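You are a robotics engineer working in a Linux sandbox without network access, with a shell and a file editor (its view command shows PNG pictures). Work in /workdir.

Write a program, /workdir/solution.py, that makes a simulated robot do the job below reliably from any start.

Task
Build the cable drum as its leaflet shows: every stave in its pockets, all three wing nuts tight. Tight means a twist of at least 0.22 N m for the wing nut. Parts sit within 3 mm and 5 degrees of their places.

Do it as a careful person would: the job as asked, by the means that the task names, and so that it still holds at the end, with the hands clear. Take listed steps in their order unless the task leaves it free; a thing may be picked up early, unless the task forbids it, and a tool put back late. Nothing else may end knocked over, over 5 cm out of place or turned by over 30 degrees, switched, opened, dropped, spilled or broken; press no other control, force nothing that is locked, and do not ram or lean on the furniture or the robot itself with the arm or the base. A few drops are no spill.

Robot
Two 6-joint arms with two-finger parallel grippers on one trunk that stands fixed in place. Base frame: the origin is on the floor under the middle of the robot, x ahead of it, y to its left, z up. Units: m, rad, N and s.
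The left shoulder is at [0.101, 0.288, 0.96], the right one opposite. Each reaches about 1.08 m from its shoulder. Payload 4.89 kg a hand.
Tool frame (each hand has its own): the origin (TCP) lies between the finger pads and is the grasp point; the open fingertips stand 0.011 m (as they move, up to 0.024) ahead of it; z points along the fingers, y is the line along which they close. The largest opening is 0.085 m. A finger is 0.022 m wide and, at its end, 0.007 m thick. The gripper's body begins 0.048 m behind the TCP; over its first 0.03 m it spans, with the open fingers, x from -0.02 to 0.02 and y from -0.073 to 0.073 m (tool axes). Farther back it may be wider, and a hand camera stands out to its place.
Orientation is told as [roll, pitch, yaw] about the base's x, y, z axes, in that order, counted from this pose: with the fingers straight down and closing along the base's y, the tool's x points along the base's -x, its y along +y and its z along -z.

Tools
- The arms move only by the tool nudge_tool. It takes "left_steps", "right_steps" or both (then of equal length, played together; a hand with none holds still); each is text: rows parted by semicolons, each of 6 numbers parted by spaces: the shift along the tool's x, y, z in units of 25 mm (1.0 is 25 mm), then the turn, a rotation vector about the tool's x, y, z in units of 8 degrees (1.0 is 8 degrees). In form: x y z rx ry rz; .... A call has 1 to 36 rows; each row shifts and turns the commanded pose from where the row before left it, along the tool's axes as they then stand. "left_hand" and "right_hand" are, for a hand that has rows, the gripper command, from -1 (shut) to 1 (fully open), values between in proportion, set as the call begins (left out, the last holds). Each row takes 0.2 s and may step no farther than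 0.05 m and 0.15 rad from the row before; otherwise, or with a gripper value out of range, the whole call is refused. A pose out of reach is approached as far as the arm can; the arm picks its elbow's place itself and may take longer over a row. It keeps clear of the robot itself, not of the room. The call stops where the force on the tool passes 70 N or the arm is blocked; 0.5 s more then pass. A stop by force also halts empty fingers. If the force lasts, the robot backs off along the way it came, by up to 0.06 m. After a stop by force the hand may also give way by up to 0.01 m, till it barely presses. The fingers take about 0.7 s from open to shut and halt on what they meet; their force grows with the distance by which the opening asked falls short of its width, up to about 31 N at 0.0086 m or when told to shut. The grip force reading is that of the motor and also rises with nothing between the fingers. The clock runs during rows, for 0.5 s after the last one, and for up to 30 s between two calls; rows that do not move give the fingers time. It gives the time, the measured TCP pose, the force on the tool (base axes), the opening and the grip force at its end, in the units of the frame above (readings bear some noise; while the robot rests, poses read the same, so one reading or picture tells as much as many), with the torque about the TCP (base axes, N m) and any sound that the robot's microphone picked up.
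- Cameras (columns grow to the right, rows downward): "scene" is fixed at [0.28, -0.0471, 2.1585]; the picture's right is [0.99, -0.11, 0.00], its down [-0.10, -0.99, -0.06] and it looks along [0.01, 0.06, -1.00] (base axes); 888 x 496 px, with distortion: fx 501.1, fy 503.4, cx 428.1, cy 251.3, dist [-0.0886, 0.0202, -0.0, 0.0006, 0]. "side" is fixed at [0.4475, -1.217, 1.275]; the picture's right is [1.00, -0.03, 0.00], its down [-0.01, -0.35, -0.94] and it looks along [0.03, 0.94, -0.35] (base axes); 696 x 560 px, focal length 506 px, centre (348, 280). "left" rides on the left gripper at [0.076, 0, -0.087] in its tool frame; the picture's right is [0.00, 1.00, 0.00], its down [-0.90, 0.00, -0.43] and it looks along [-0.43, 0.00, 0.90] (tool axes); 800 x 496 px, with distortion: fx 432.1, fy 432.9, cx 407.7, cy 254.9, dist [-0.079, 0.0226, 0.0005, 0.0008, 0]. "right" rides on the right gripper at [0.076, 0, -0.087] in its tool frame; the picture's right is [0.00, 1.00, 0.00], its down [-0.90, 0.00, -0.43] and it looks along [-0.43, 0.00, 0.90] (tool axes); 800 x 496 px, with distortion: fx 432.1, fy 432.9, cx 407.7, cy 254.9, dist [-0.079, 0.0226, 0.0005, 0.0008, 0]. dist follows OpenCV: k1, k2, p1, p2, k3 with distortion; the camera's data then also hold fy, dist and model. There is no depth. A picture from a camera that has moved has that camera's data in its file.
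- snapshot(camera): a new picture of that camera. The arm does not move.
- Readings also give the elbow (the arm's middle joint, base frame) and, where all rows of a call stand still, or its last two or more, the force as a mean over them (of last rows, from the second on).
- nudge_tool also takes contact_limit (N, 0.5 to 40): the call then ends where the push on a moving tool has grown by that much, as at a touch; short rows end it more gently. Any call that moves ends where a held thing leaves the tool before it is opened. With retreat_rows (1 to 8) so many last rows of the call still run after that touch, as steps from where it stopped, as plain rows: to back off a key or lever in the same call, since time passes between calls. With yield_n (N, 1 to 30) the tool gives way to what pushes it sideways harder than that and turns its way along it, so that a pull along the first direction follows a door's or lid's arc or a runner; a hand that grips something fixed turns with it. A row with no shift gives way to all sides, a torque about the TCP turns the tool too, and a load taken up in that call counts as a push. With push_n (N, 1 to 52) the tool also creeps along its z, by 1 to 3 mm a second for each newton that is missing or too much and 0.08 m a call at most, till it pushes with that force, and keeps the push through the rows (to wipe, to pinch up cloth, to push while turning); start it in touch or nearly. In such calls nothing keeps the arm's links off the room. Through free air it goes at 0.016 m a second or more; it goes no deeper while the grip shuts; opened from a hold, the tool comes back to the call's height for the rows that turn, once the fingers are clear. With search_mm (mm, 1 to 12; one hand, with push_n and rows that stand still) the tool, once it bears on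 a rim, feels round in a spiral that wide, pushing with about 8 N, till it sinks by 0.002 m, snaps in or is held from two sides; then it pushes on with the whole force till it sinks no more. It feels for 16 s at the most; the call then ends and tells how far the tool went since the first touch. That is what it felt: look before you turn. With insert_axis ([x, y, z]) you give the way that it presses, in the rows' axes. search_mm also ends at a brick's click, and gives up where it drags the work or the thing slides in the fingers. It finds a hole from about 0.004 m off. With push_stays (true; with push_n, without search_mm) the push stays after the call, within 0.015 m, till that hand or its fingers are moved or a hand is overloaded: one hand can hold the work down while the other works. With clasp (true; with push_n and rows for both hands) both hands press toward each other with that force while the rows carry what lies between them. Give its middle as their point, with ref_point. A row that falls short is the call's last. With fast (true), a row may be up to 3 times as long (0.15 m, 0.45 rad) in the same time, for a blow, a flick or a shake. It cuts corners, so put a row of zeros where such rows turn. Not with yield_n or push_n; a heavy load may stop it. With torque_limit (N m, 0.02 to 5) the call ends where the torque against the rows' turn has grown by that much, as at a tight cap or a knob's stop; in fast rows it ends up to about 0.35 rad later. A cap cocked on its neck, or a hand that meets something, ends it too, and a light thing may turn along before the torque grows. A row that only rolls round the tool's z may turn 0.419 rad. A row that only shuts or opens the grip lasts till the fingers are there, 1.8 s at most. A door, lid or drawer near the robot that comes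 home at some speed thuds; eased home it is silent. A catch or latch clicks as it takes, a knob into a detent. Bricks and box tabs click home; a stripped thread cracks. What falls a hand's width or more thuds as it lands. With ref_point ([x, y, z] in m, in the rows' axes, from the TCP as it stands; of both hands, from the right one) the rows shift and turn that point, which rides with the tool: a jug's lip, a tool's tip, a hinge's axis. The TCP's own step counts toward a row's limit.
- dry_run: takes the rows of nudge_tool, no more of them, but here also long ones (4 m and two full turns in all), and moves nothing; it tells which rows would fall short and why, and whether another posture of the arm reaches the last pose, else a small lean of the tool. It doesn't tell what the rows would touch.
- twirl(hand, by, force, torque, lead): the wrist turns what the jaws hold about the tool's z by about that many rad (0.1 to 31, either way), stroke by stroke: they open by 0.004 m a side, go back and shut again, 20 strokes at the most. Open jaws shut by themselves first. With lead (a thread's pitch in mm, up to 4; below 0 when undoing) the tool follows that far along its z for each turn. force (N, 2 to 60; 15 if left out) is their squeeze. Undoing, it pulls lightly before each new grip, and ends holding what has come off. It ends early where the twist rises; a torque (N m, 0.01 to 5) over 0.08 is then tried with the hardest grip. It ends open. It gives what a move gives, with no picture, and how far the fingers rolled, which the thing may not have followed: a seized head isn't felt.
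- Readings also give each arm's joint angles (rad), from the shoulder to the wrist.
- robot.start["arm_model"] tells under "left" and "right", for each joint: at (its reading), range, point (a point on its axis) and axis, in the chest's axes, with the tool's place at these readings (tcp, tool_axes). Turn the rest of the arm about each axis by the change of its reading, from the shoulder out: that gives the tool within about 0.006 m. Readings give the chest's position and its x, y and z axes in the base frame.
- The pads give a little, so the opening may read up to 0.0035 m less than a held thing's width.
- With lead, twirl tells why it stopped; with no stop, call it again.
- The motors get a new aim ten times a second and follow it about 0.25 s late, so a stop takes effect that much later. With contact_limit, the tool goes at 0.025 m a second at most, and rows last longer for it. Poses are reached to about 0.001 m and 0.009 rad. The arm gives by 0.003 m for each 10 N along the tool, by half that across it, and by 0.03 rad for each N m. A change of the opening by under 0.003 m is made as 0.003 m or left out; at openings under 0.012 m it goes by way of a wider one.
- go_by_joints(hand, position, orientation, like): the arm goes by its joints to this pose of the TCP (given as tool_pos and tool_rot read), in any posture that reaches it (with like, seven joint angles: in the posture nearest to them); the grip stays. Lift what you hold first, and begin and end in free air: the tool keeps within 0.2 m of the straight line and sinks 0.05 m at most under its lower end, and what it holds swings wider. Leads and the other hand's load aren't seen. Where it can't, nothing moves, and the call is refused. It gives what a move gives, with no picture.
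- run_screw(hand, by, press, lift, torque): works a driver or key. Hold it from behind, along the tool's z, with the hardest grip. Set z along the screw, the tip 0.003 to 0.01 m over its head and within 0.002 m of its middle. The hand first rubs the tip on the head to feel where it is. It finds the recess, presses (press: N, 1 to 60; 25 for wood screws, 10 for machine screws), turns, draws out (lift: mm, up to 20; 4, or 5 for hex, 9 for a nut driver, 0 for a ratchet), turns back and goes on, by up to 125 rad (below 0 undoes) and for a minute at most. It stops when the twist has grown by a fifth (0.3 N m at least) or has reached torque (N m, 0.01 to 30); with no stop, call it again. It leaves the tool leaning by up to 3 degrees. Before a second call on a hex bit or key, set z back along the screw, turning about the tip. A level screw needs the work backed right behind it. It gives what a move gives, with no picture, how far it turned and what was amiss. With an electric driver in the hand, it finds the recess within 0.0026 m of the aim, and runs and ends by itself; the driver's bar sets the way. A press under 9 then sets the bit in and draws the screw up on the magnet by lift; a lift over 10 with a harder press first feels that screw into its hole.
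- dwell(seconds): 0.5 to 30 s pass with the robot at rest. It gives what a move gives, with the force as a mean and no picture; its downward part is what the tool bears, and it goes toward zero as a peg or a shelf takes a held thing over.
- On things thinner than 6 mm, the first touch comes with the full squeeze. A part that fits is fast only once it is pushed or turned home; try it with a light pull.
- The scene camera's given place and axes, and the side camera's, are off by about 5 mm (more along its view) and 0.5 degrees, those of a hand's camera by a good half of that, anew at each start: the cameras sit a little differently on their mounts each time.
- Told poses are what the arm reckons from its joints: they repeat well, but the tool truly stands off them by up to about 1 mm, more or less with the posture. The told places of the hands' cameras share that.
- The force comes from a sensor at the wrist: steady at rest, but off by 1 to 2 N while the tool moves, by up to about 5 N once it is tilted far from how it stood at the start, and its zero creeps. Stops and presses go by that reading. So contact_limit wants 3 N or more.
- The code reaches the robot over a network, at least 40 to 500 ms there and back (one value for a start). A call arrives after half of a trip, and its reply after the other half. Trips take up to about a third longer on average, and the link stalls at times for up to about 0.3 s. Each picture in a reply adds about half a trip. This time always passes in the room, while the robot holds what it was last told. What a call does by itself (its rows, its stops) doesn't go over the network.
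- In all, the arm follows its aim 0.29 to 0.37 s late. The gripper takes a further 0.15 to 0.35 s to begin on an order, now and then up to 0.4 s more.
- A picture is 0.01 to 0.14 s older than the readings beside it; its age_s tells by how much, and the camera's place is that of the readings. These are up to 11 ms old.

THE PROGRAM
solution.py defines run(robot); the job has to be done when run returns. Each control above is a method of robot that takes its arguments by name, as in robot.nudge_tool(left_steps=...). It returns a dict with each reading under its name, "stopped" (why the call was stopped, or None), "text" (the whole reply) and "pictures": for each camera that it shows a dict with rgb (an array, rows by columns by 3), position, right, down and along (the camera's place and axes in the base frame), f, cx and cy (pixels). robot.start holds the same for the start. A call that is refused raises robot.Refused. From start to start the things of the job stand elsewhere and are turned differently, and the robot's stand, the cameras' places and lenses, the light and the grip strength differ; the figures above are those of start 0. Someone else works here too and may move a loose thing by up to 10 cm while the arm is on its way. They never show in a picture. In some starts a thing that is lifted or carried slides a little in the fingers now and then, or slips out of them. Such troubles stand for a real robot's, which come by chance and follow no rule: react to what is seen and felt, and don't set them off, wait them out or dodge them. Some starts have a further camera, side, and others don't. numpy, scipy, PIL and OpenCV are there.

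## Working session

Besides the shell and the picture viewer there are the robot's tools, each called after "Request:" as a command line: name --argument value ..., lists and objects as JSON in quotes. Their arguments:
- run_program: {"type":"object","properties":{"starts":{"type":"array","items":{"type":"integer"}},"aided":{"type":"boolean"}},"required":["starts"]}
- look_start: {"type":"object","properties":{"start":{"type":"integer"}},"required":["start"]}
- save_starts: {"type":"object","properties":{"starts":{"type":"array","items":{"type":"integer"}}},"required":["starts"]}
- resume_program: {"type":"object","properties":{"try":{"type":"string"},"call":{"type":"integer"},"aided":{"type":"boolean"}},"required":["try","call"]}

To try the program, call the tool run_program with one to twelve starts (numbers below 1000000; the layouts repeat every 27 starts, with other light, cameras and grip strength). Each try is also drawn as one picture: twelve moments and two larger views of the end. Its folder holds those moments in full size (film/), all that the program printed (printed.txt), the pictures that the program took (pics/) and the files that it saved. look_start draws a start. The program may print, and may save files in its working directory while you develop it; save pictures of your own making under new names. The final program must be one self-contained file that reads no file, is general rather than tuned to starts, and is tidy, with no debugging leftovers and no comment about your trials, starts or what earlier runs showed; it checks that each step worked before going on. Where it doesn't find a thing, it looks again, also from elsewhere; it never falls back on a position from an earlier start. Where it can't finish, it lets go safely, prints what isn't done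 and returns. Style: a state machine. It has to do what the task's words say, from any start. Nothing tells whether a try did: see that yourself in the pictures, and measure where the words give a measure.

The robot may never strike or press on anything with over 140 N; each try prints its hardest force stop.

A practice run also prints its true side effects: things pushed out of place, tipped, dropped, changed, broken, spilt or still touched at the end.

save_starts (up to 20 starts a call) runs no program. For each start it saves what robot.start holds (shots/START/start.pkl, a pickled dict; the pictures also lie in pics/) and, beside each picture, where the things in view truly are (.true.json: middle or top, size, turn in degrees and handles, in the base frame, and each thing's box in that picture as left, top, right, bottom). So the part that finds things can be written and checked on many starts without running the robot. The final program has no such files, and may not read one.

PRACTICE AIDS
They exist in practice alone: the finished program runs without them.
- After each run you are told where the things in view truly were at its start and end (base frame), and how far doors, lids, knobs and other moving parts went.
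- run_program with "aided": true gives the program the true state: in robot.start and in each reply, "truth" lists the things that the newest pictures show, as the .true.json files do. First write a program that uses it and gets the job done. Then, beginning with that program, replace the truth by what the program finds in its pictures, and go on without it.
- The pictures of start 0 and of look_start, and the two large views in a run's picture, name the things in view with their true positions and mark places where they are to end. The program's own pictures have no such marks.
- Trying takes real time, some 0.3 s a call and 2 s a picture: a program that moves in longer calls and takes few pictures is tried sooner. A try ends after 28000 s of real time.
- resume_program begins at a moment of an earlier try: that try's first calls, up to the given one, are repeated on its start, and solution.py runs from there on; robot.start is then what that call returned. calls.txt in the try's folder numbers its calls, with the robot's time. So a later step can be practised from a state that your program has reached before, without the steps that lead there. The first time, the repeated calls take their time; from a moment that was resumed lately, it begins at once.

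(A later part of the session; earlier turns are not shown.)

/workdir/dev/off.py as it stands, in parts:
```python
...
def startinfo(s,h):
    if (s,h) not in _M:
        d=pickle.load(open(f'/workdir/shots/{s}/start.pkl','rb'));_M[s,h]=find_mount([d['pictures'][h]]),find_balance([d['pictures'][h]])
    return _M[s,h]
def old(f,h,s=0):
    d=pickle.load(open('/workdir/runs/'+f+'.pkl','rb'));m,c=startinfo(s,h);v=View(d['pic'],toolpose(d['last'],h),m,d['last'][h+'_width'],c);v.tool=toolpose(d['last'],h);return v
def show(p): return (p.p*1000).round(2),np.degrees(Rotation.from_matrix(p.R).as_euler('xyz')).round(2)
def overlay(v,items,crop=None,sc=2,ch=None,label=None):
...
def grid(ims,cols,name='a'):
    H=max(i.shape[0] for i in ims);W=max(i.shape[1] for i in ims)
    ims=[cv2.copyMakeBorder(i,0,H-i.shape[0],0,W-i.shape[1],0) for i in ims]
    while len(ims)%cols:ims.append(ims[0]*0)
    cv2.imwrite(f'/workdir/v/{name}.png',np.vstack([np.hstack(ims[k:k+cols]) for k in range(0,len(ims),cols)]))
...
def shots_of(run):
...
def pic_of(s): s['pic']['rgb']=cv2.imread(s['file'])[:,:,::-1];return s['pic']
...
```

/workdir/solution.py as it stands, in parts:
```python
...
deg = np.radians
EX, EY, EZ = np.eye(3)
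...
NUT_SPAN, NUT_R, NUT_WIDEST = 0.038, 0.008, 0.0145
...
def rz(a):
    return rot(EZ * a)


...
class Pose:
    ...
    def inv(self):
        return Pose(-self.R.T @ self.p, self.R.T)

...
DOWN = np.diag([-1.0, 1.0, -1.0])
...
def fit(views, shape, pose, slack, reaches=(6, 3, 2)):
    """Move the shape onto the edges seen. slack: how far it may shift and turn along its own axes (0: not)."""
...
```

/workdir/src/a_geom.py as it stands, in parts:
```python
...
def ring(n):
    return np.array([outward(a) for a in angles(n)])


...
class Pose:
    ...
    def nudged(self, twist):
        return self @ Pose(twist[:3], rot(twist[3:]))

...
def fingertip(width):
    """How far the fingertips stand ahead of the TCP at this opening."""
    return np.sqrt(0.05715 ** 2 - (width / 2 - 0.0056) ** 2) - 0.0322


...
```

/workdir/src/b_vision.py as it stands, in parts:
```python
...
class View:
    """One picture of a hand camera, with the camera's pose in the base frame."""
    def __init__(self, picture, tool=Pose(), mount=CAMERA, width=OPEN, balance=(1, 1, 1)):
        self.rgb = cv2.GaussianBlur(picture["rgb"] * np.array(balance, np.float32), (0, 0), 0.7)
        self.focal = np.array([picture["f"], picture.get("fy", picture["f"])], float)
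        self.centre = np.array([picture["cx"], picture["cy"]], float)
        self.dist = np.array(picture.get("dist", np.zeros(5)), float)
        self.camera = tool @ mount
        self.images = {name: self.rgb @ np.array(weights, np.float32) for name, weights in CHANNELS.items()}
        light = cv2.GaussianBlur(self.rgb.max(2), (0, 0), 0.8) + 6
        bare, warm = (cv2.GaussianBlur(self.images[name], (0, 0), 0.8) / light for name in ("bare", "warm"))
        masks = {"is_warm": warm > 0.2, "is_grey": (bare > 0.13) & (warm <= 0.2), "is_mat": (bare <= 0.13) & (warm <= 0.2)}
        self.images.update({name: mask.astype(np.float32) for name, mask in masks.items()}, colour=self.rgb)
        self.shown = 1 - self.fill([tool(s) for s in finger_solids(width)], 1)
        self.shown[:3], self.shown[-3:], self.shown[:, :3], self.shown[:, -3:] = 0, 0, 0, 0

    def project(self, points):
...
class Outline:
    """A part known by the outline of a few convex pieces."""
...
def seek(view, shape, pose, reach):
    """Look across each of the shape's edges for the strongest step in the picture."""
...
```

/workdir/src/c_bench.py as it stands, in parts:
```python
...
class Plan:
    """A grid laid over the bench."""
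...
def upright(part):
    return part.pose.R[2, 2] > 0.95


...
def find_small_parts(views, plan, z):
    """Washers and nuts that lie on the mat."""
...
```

View /workdir/v/a.png

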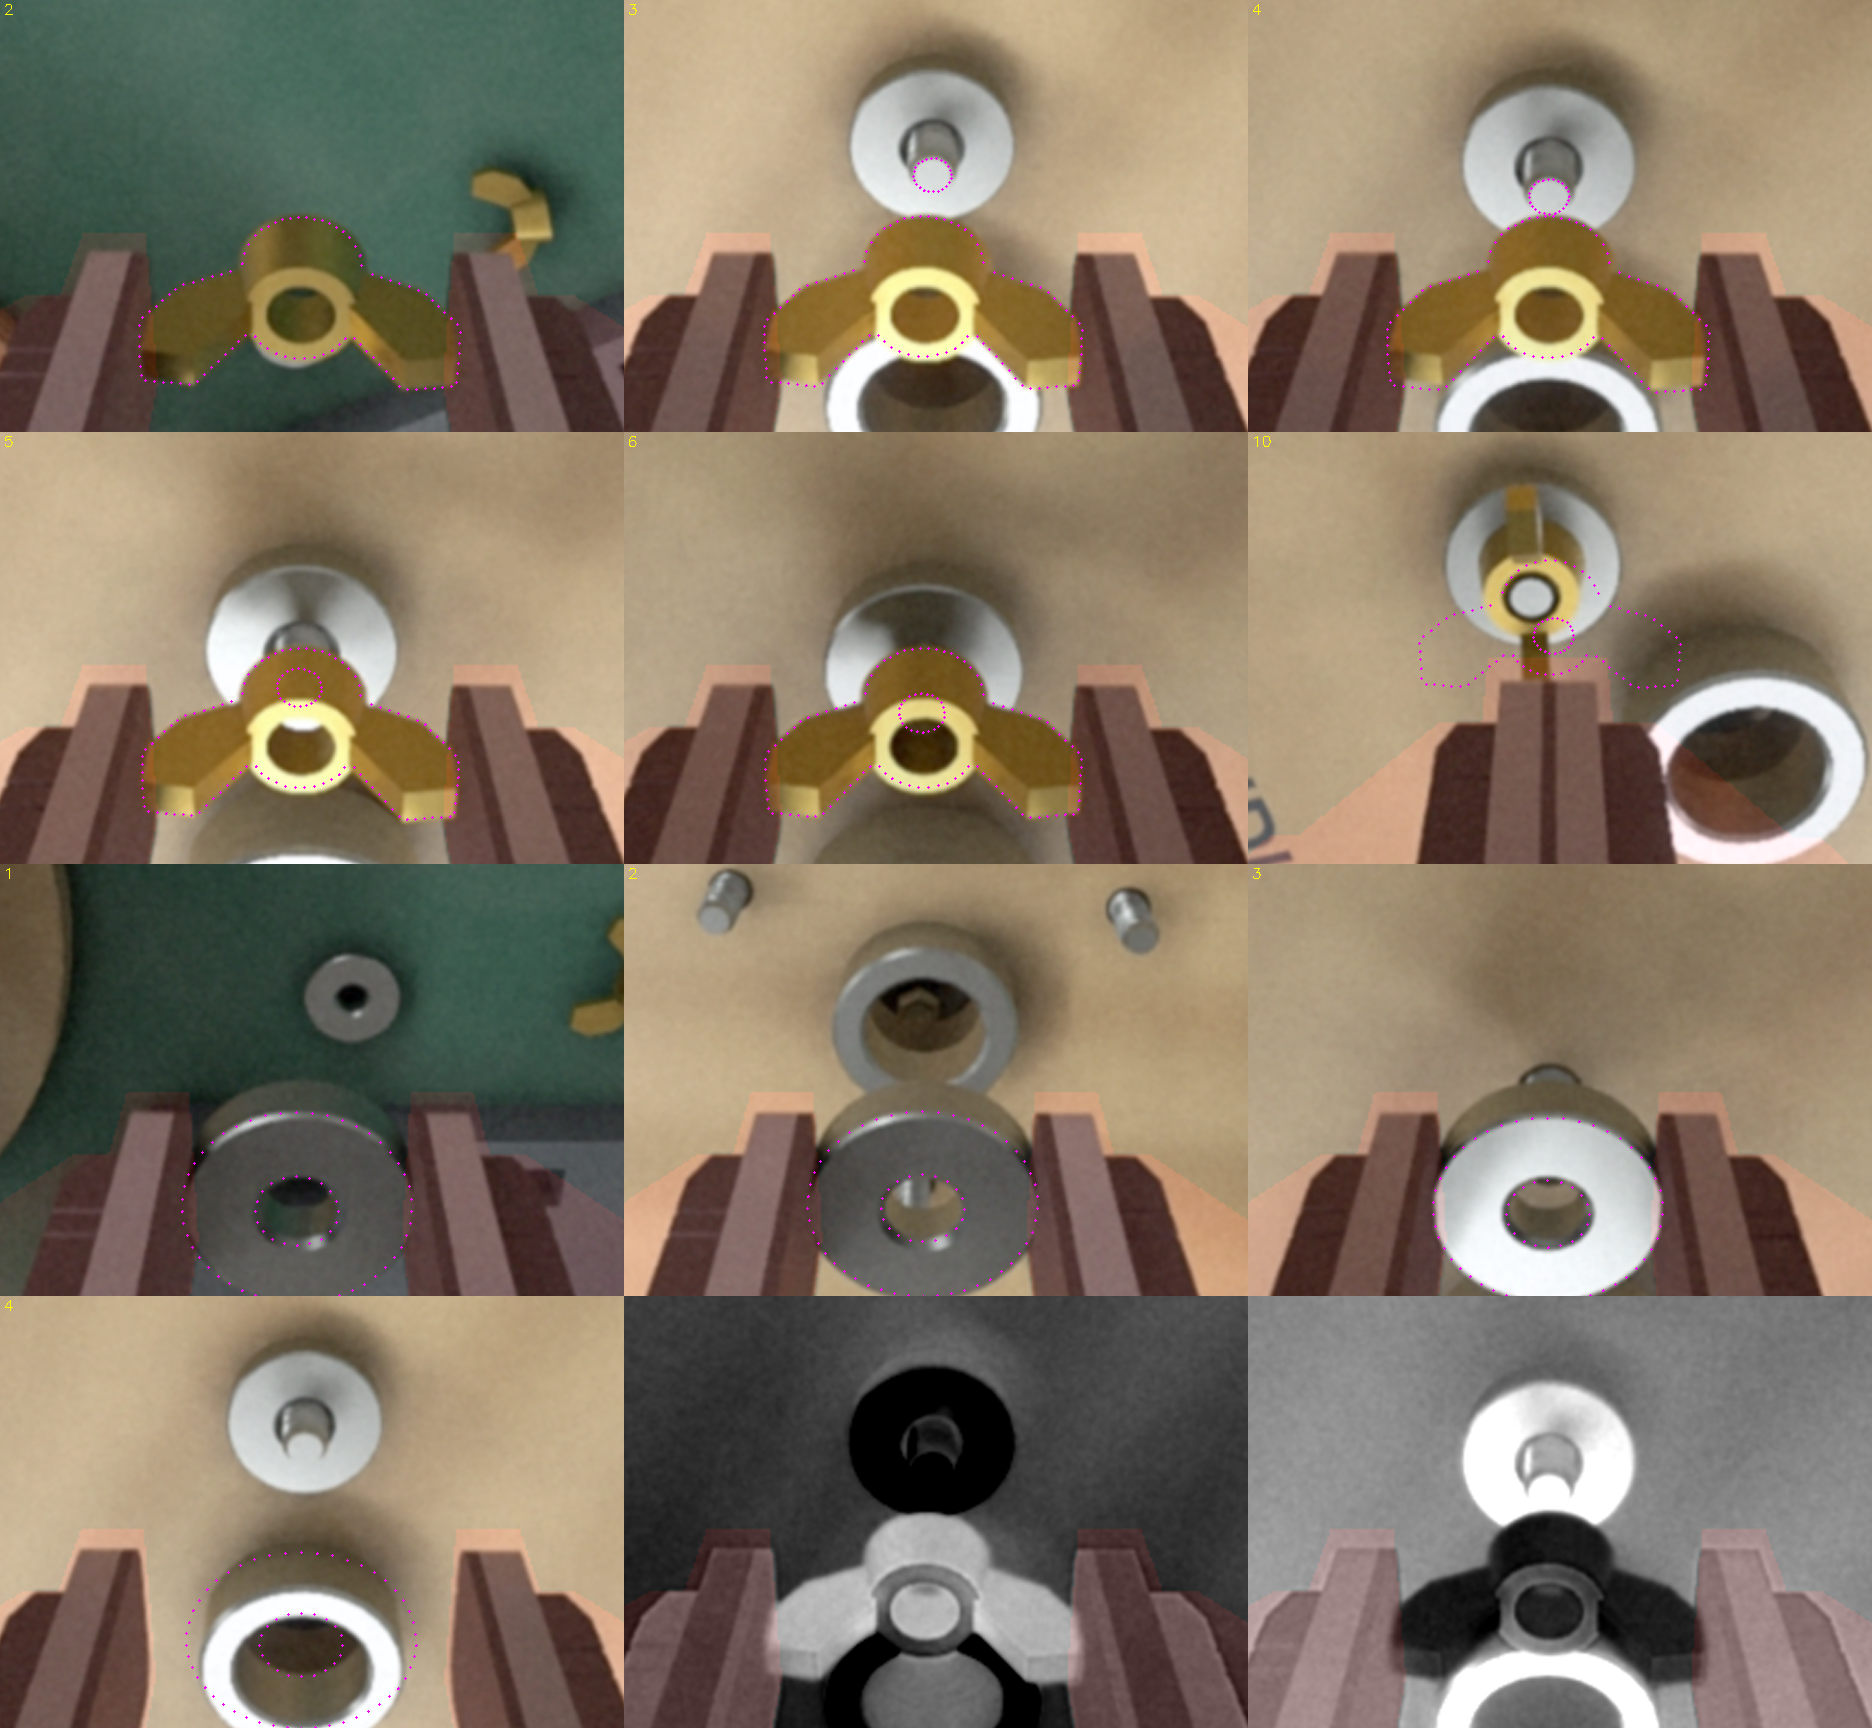

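```bash
cd /workdir && cat > /tmp/t7.py <<'E'
exec(open('/workdir/dev/off.py').read())
from scipy.optimize import least_squares
m,b=startinfo(0,'left')
vs=[]
for s in shots_of('007_start0')[:7]:
    v=View(pic_of(s),s['tool'],m,s['width'],b);v.tool=s['tool'];vs.append(v)
held=Pose(EZ*(0.0095+fingertip(NUT_SPAN)),DOWN@rz(np.pi/2))
items=[[v,v.tool@held,'h'] for v in vs[2:7]]+[[v,Pose([0.6494,0.2599,0.74],rz(deg(61))),'u'] for v in vs[:2]]
for k in range(6):
    v=old(f'006_start0/n{k}','left')
    P=find_small_parts([v],Plan((0.6,0.1),(0.8,0.45),0.002),0.74)
    for p in P:
        if p.kind=='nut' and np.linalg.norm(p.pose.p-v.camera.p)<0.24 and v.width>0.04: items.append([v,p.pose,'u' if upright(p) else 'l']);print(k,show(p.pose))
def pieces(P):
    wing=P[4:].reshape(-1,2)/1000
    hub=np.r_[ring(16)*P[0]/1000,ring(16)*P[1]/1000+EZ*P[2]/1000]
    return [hub]+[np.array([[s*u,v,h] for u,h in wing for v in(-P[3]/1000,P[3]/1000)]) for s in(1,-1)]
P0=np.r_[8,6.4,11.2,2,np.array([[7.3, 2.8], [15.2, 7.3], [19.0, 14.5], [18.1, 20.3], [12.0, 21.0], [5.6, 9.8]]).ravel()]
P=P0.copy()
SL={'h':(.001,.002,0.0002,.01,.02,.03),'u':(.003,.003,0,0,0,.1),'l':(.003,0.0005,.003,.1,.2,.2)}
for it in range(4):
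    pc=pieces(P);sh=Outline('colour',pc);D=[]
    for I in items:
        v,pose,t=I
        f=fit([v],Outline('brass',pc),pose,SL[t],(4,2));f=fit([v],sh,f.pose,np.array(SL[t])*.5,(2,))
        p,q,n,c=seek(v,sh,f.pose,2.5)
        allp=np.concatenate(pc);idx=np.concatenate([[k]*len(x) for k,x in enumerate(pc)])
        W=[]
        A=allp[:,None];B=allp[None];d=B-A;L=(d*d).sum(-1)+1e-12
        for x in p:
            tt=np.clip(((x-A)*d).sum(-1)/L,0,1);e=np.linalg.norm(A+d*tt[...,None]-x,axis=-1)+(idx[:,None]!=idx[None])+1e-3*L
            i,j=np.unravel_index(e.argmin(),e.shape);w=np.zeros(len(allp));w[i]+=1-tt[i,j];w[j]+=tt[i,j];W.append(w)
        D.append((v,f.pose,np.array(W),q,n,np.array(SL[t])));I.append(f);I.pop()
        if it==3:print(t,*show(v.tool.inv()@f.pose if t=='h' else f.pose),round(f.support,2))
    def res(x):
        a=np.concatenate(pieces(x[:len(P)]));e=x[len(P):].reshape(-1,6)
        return np.r_[np.concatenate([((v.project(po.nudged(e[k]*sl)(W@a))-q)*n).sum(1) for k,(v,po,W,q,n,sl) in enumerate(D)]),(x[:len(P)]-P0)*0.7,e.ravel()]
    r=least_squares(res,np.r_[P,np.zeros(6*len(D))],loss='soft_l1',f_scale=0.5);P=r.x[:len(P)];print(P.round(1),np.median(np.abs(r.fun)))
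ims=[]
for v,po,*_ in D:
    c=v.project(po(EZ*.01));ims.append(overlay(v,[(sh,po)],crop=(c[0]-80,c[1]-60,c[0]+80,c[1]+60),sc=3))
grid(ims,4)
E
python3 /tmp/t7.py
```

```text
Traceback (most recent call last):
  File "/tmp/t7.py", line 13, in <module>
    if p.kind=='nut' and np.linalg.norm(p.pose.p-v.camera.p)<0.24 and v.width>0.04: items.append([v,p.pose,'u' if upright(p) else 'l']);print(k,show(p.pose))
                                                                      ^^^^^^^
AttributeError: 'View' object has no attribute 'width'
```

View /workdir/v/a.png

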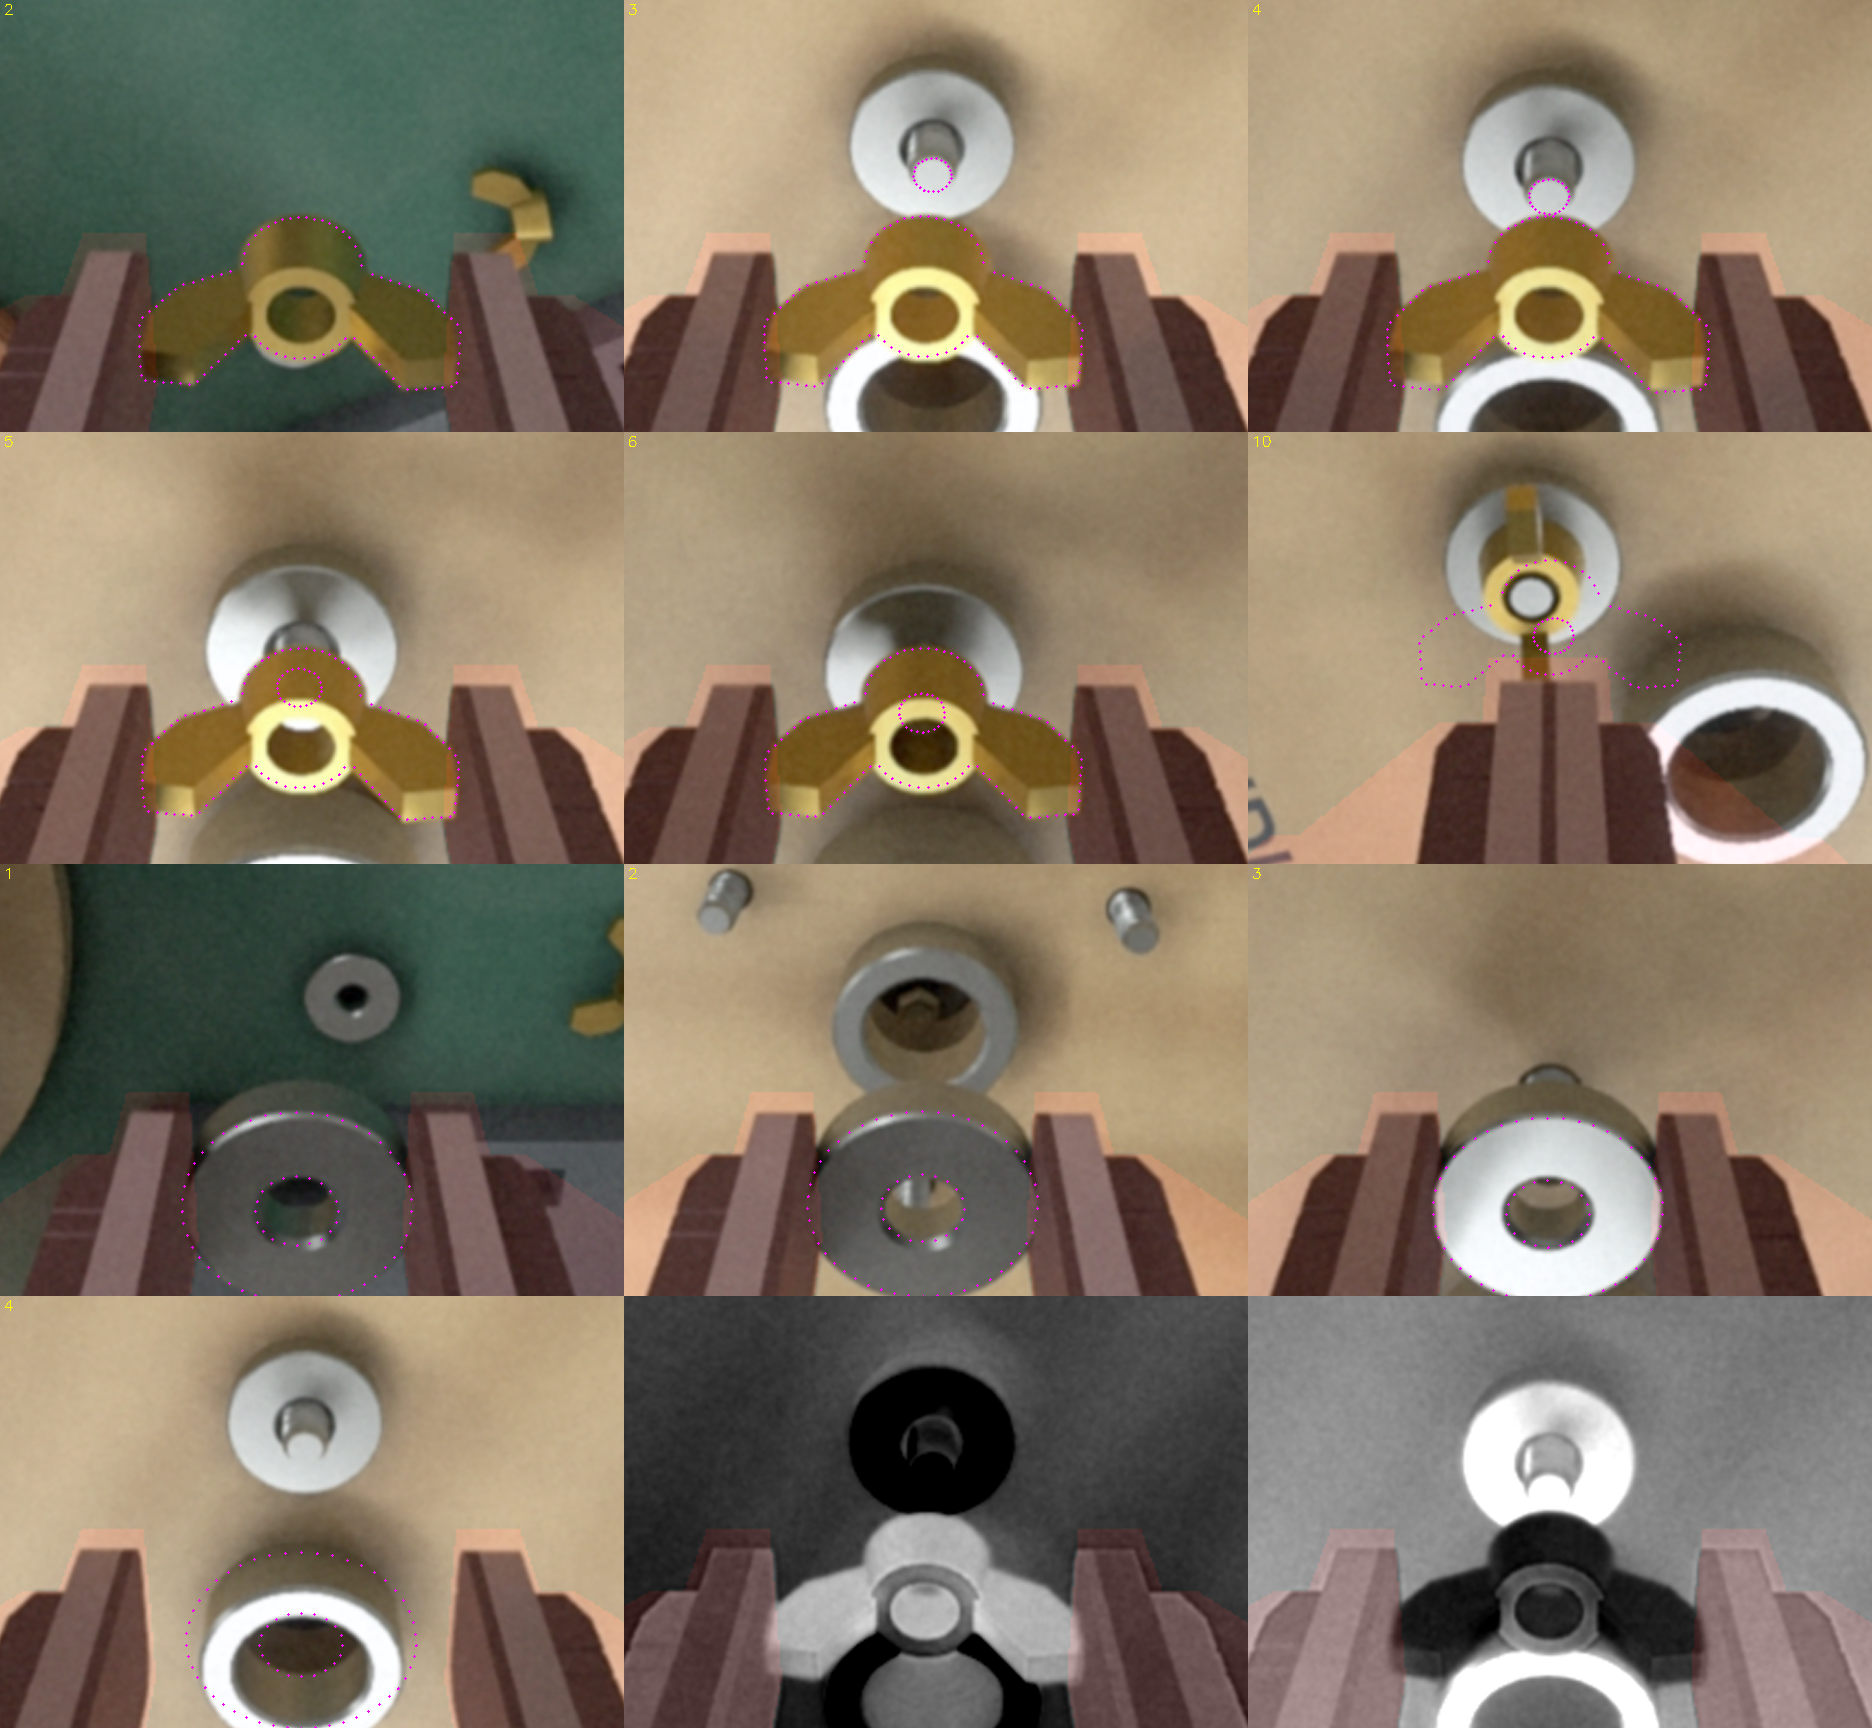

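```bash
cd /workdir && sed -i 's/        self.camera = tool @ mount/        self.tool, self.camera = tool, tool @ mount/' src/b_vision.py && sed -i "s/;v.tool=toolpose(d\['last'\],h);return v/;v.width=d['last'][h+'_width'];return v/" dev/off.py && python3 /tmp/t7.py
```

```text
0 (array([649.64, 146.78, 748.  ]), array([ 90.85,   0.56, -95.97]))
4 (array([717.98, 345.8 , 748.  ]), array([  91.01,   -0.86, -126.56]))
4 (array([649.26, 260.2 , 740.  ]), array([   0.  ,    0.  , -118.44]))
5 (array([717.93, 345.77, 748.  ]), array([  90.83,   -0.26, -126.71]))
5 (array([649.32, 259.88, 740.  ]), array([   0.  ,    0.  , -118.36]))
[ 8.6  7.2 10.2  2.2  7.1  3.  15.   7.4 19.  14.3 18.1 20.1 12.1 21.   5.3 10. ] 0.13929352455719402
[ 8.6  7.2 10.2  2.2  7.2  3.  15.   7.4 19.  14.3 18.1 20.  12.1 21.1  5.3 10. ] 0.13480192213252404
[ 8.6  7.2 10.2  2.2  7.1  3.  14.9  7.4 19.  14.3 18.1 20.1 12.2 21.2  5.2 10. ] 0.12971460542609853
h [-0.06  0.28 32.85] [-179.88    0.9    90.9 ] 0.93
h [-0.03  0.28 32.85] [-179.82    0.6    91.  ] 0.9
h [-0.03  0.25 32.84] [-179.83    0.52   91.06] 0.85
h [-0.08  0.29 32.84] [-179.93    0.86   90.9 ] 0.92
h [-0.02 -0.03 32.86] [179.87  -0.03  90.31] 0.97
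u [649.34 259.98 740.  ] [ 0.    0.   61.07] 0.99
u [649.44 260.06 740.  ] [ 0.    0.   61.14] 0.99
l [649.63 147.19 747.92] [ 89.96   0.34 -94.61] 1.0
l [718.26 345.9  747.95] [  92.78   -0.06 -127.35] 0.76
u [649.28 260.33 740.  ] [   0.      0.   -118.84] 0.94
l [717.92 345.74 747.97] [  91.08    0.07 -127.07] 0.76
u [649.3  260.09 740.  ] [   0.      0.   -118.86] 0.97
[ 8.6  7.2 10.2  2.2  7.1  3.  14.9  7.4 19.  14.3 18.1 20.1 12.2 21.2  5.2 10. ] 0.12216342665333034
```

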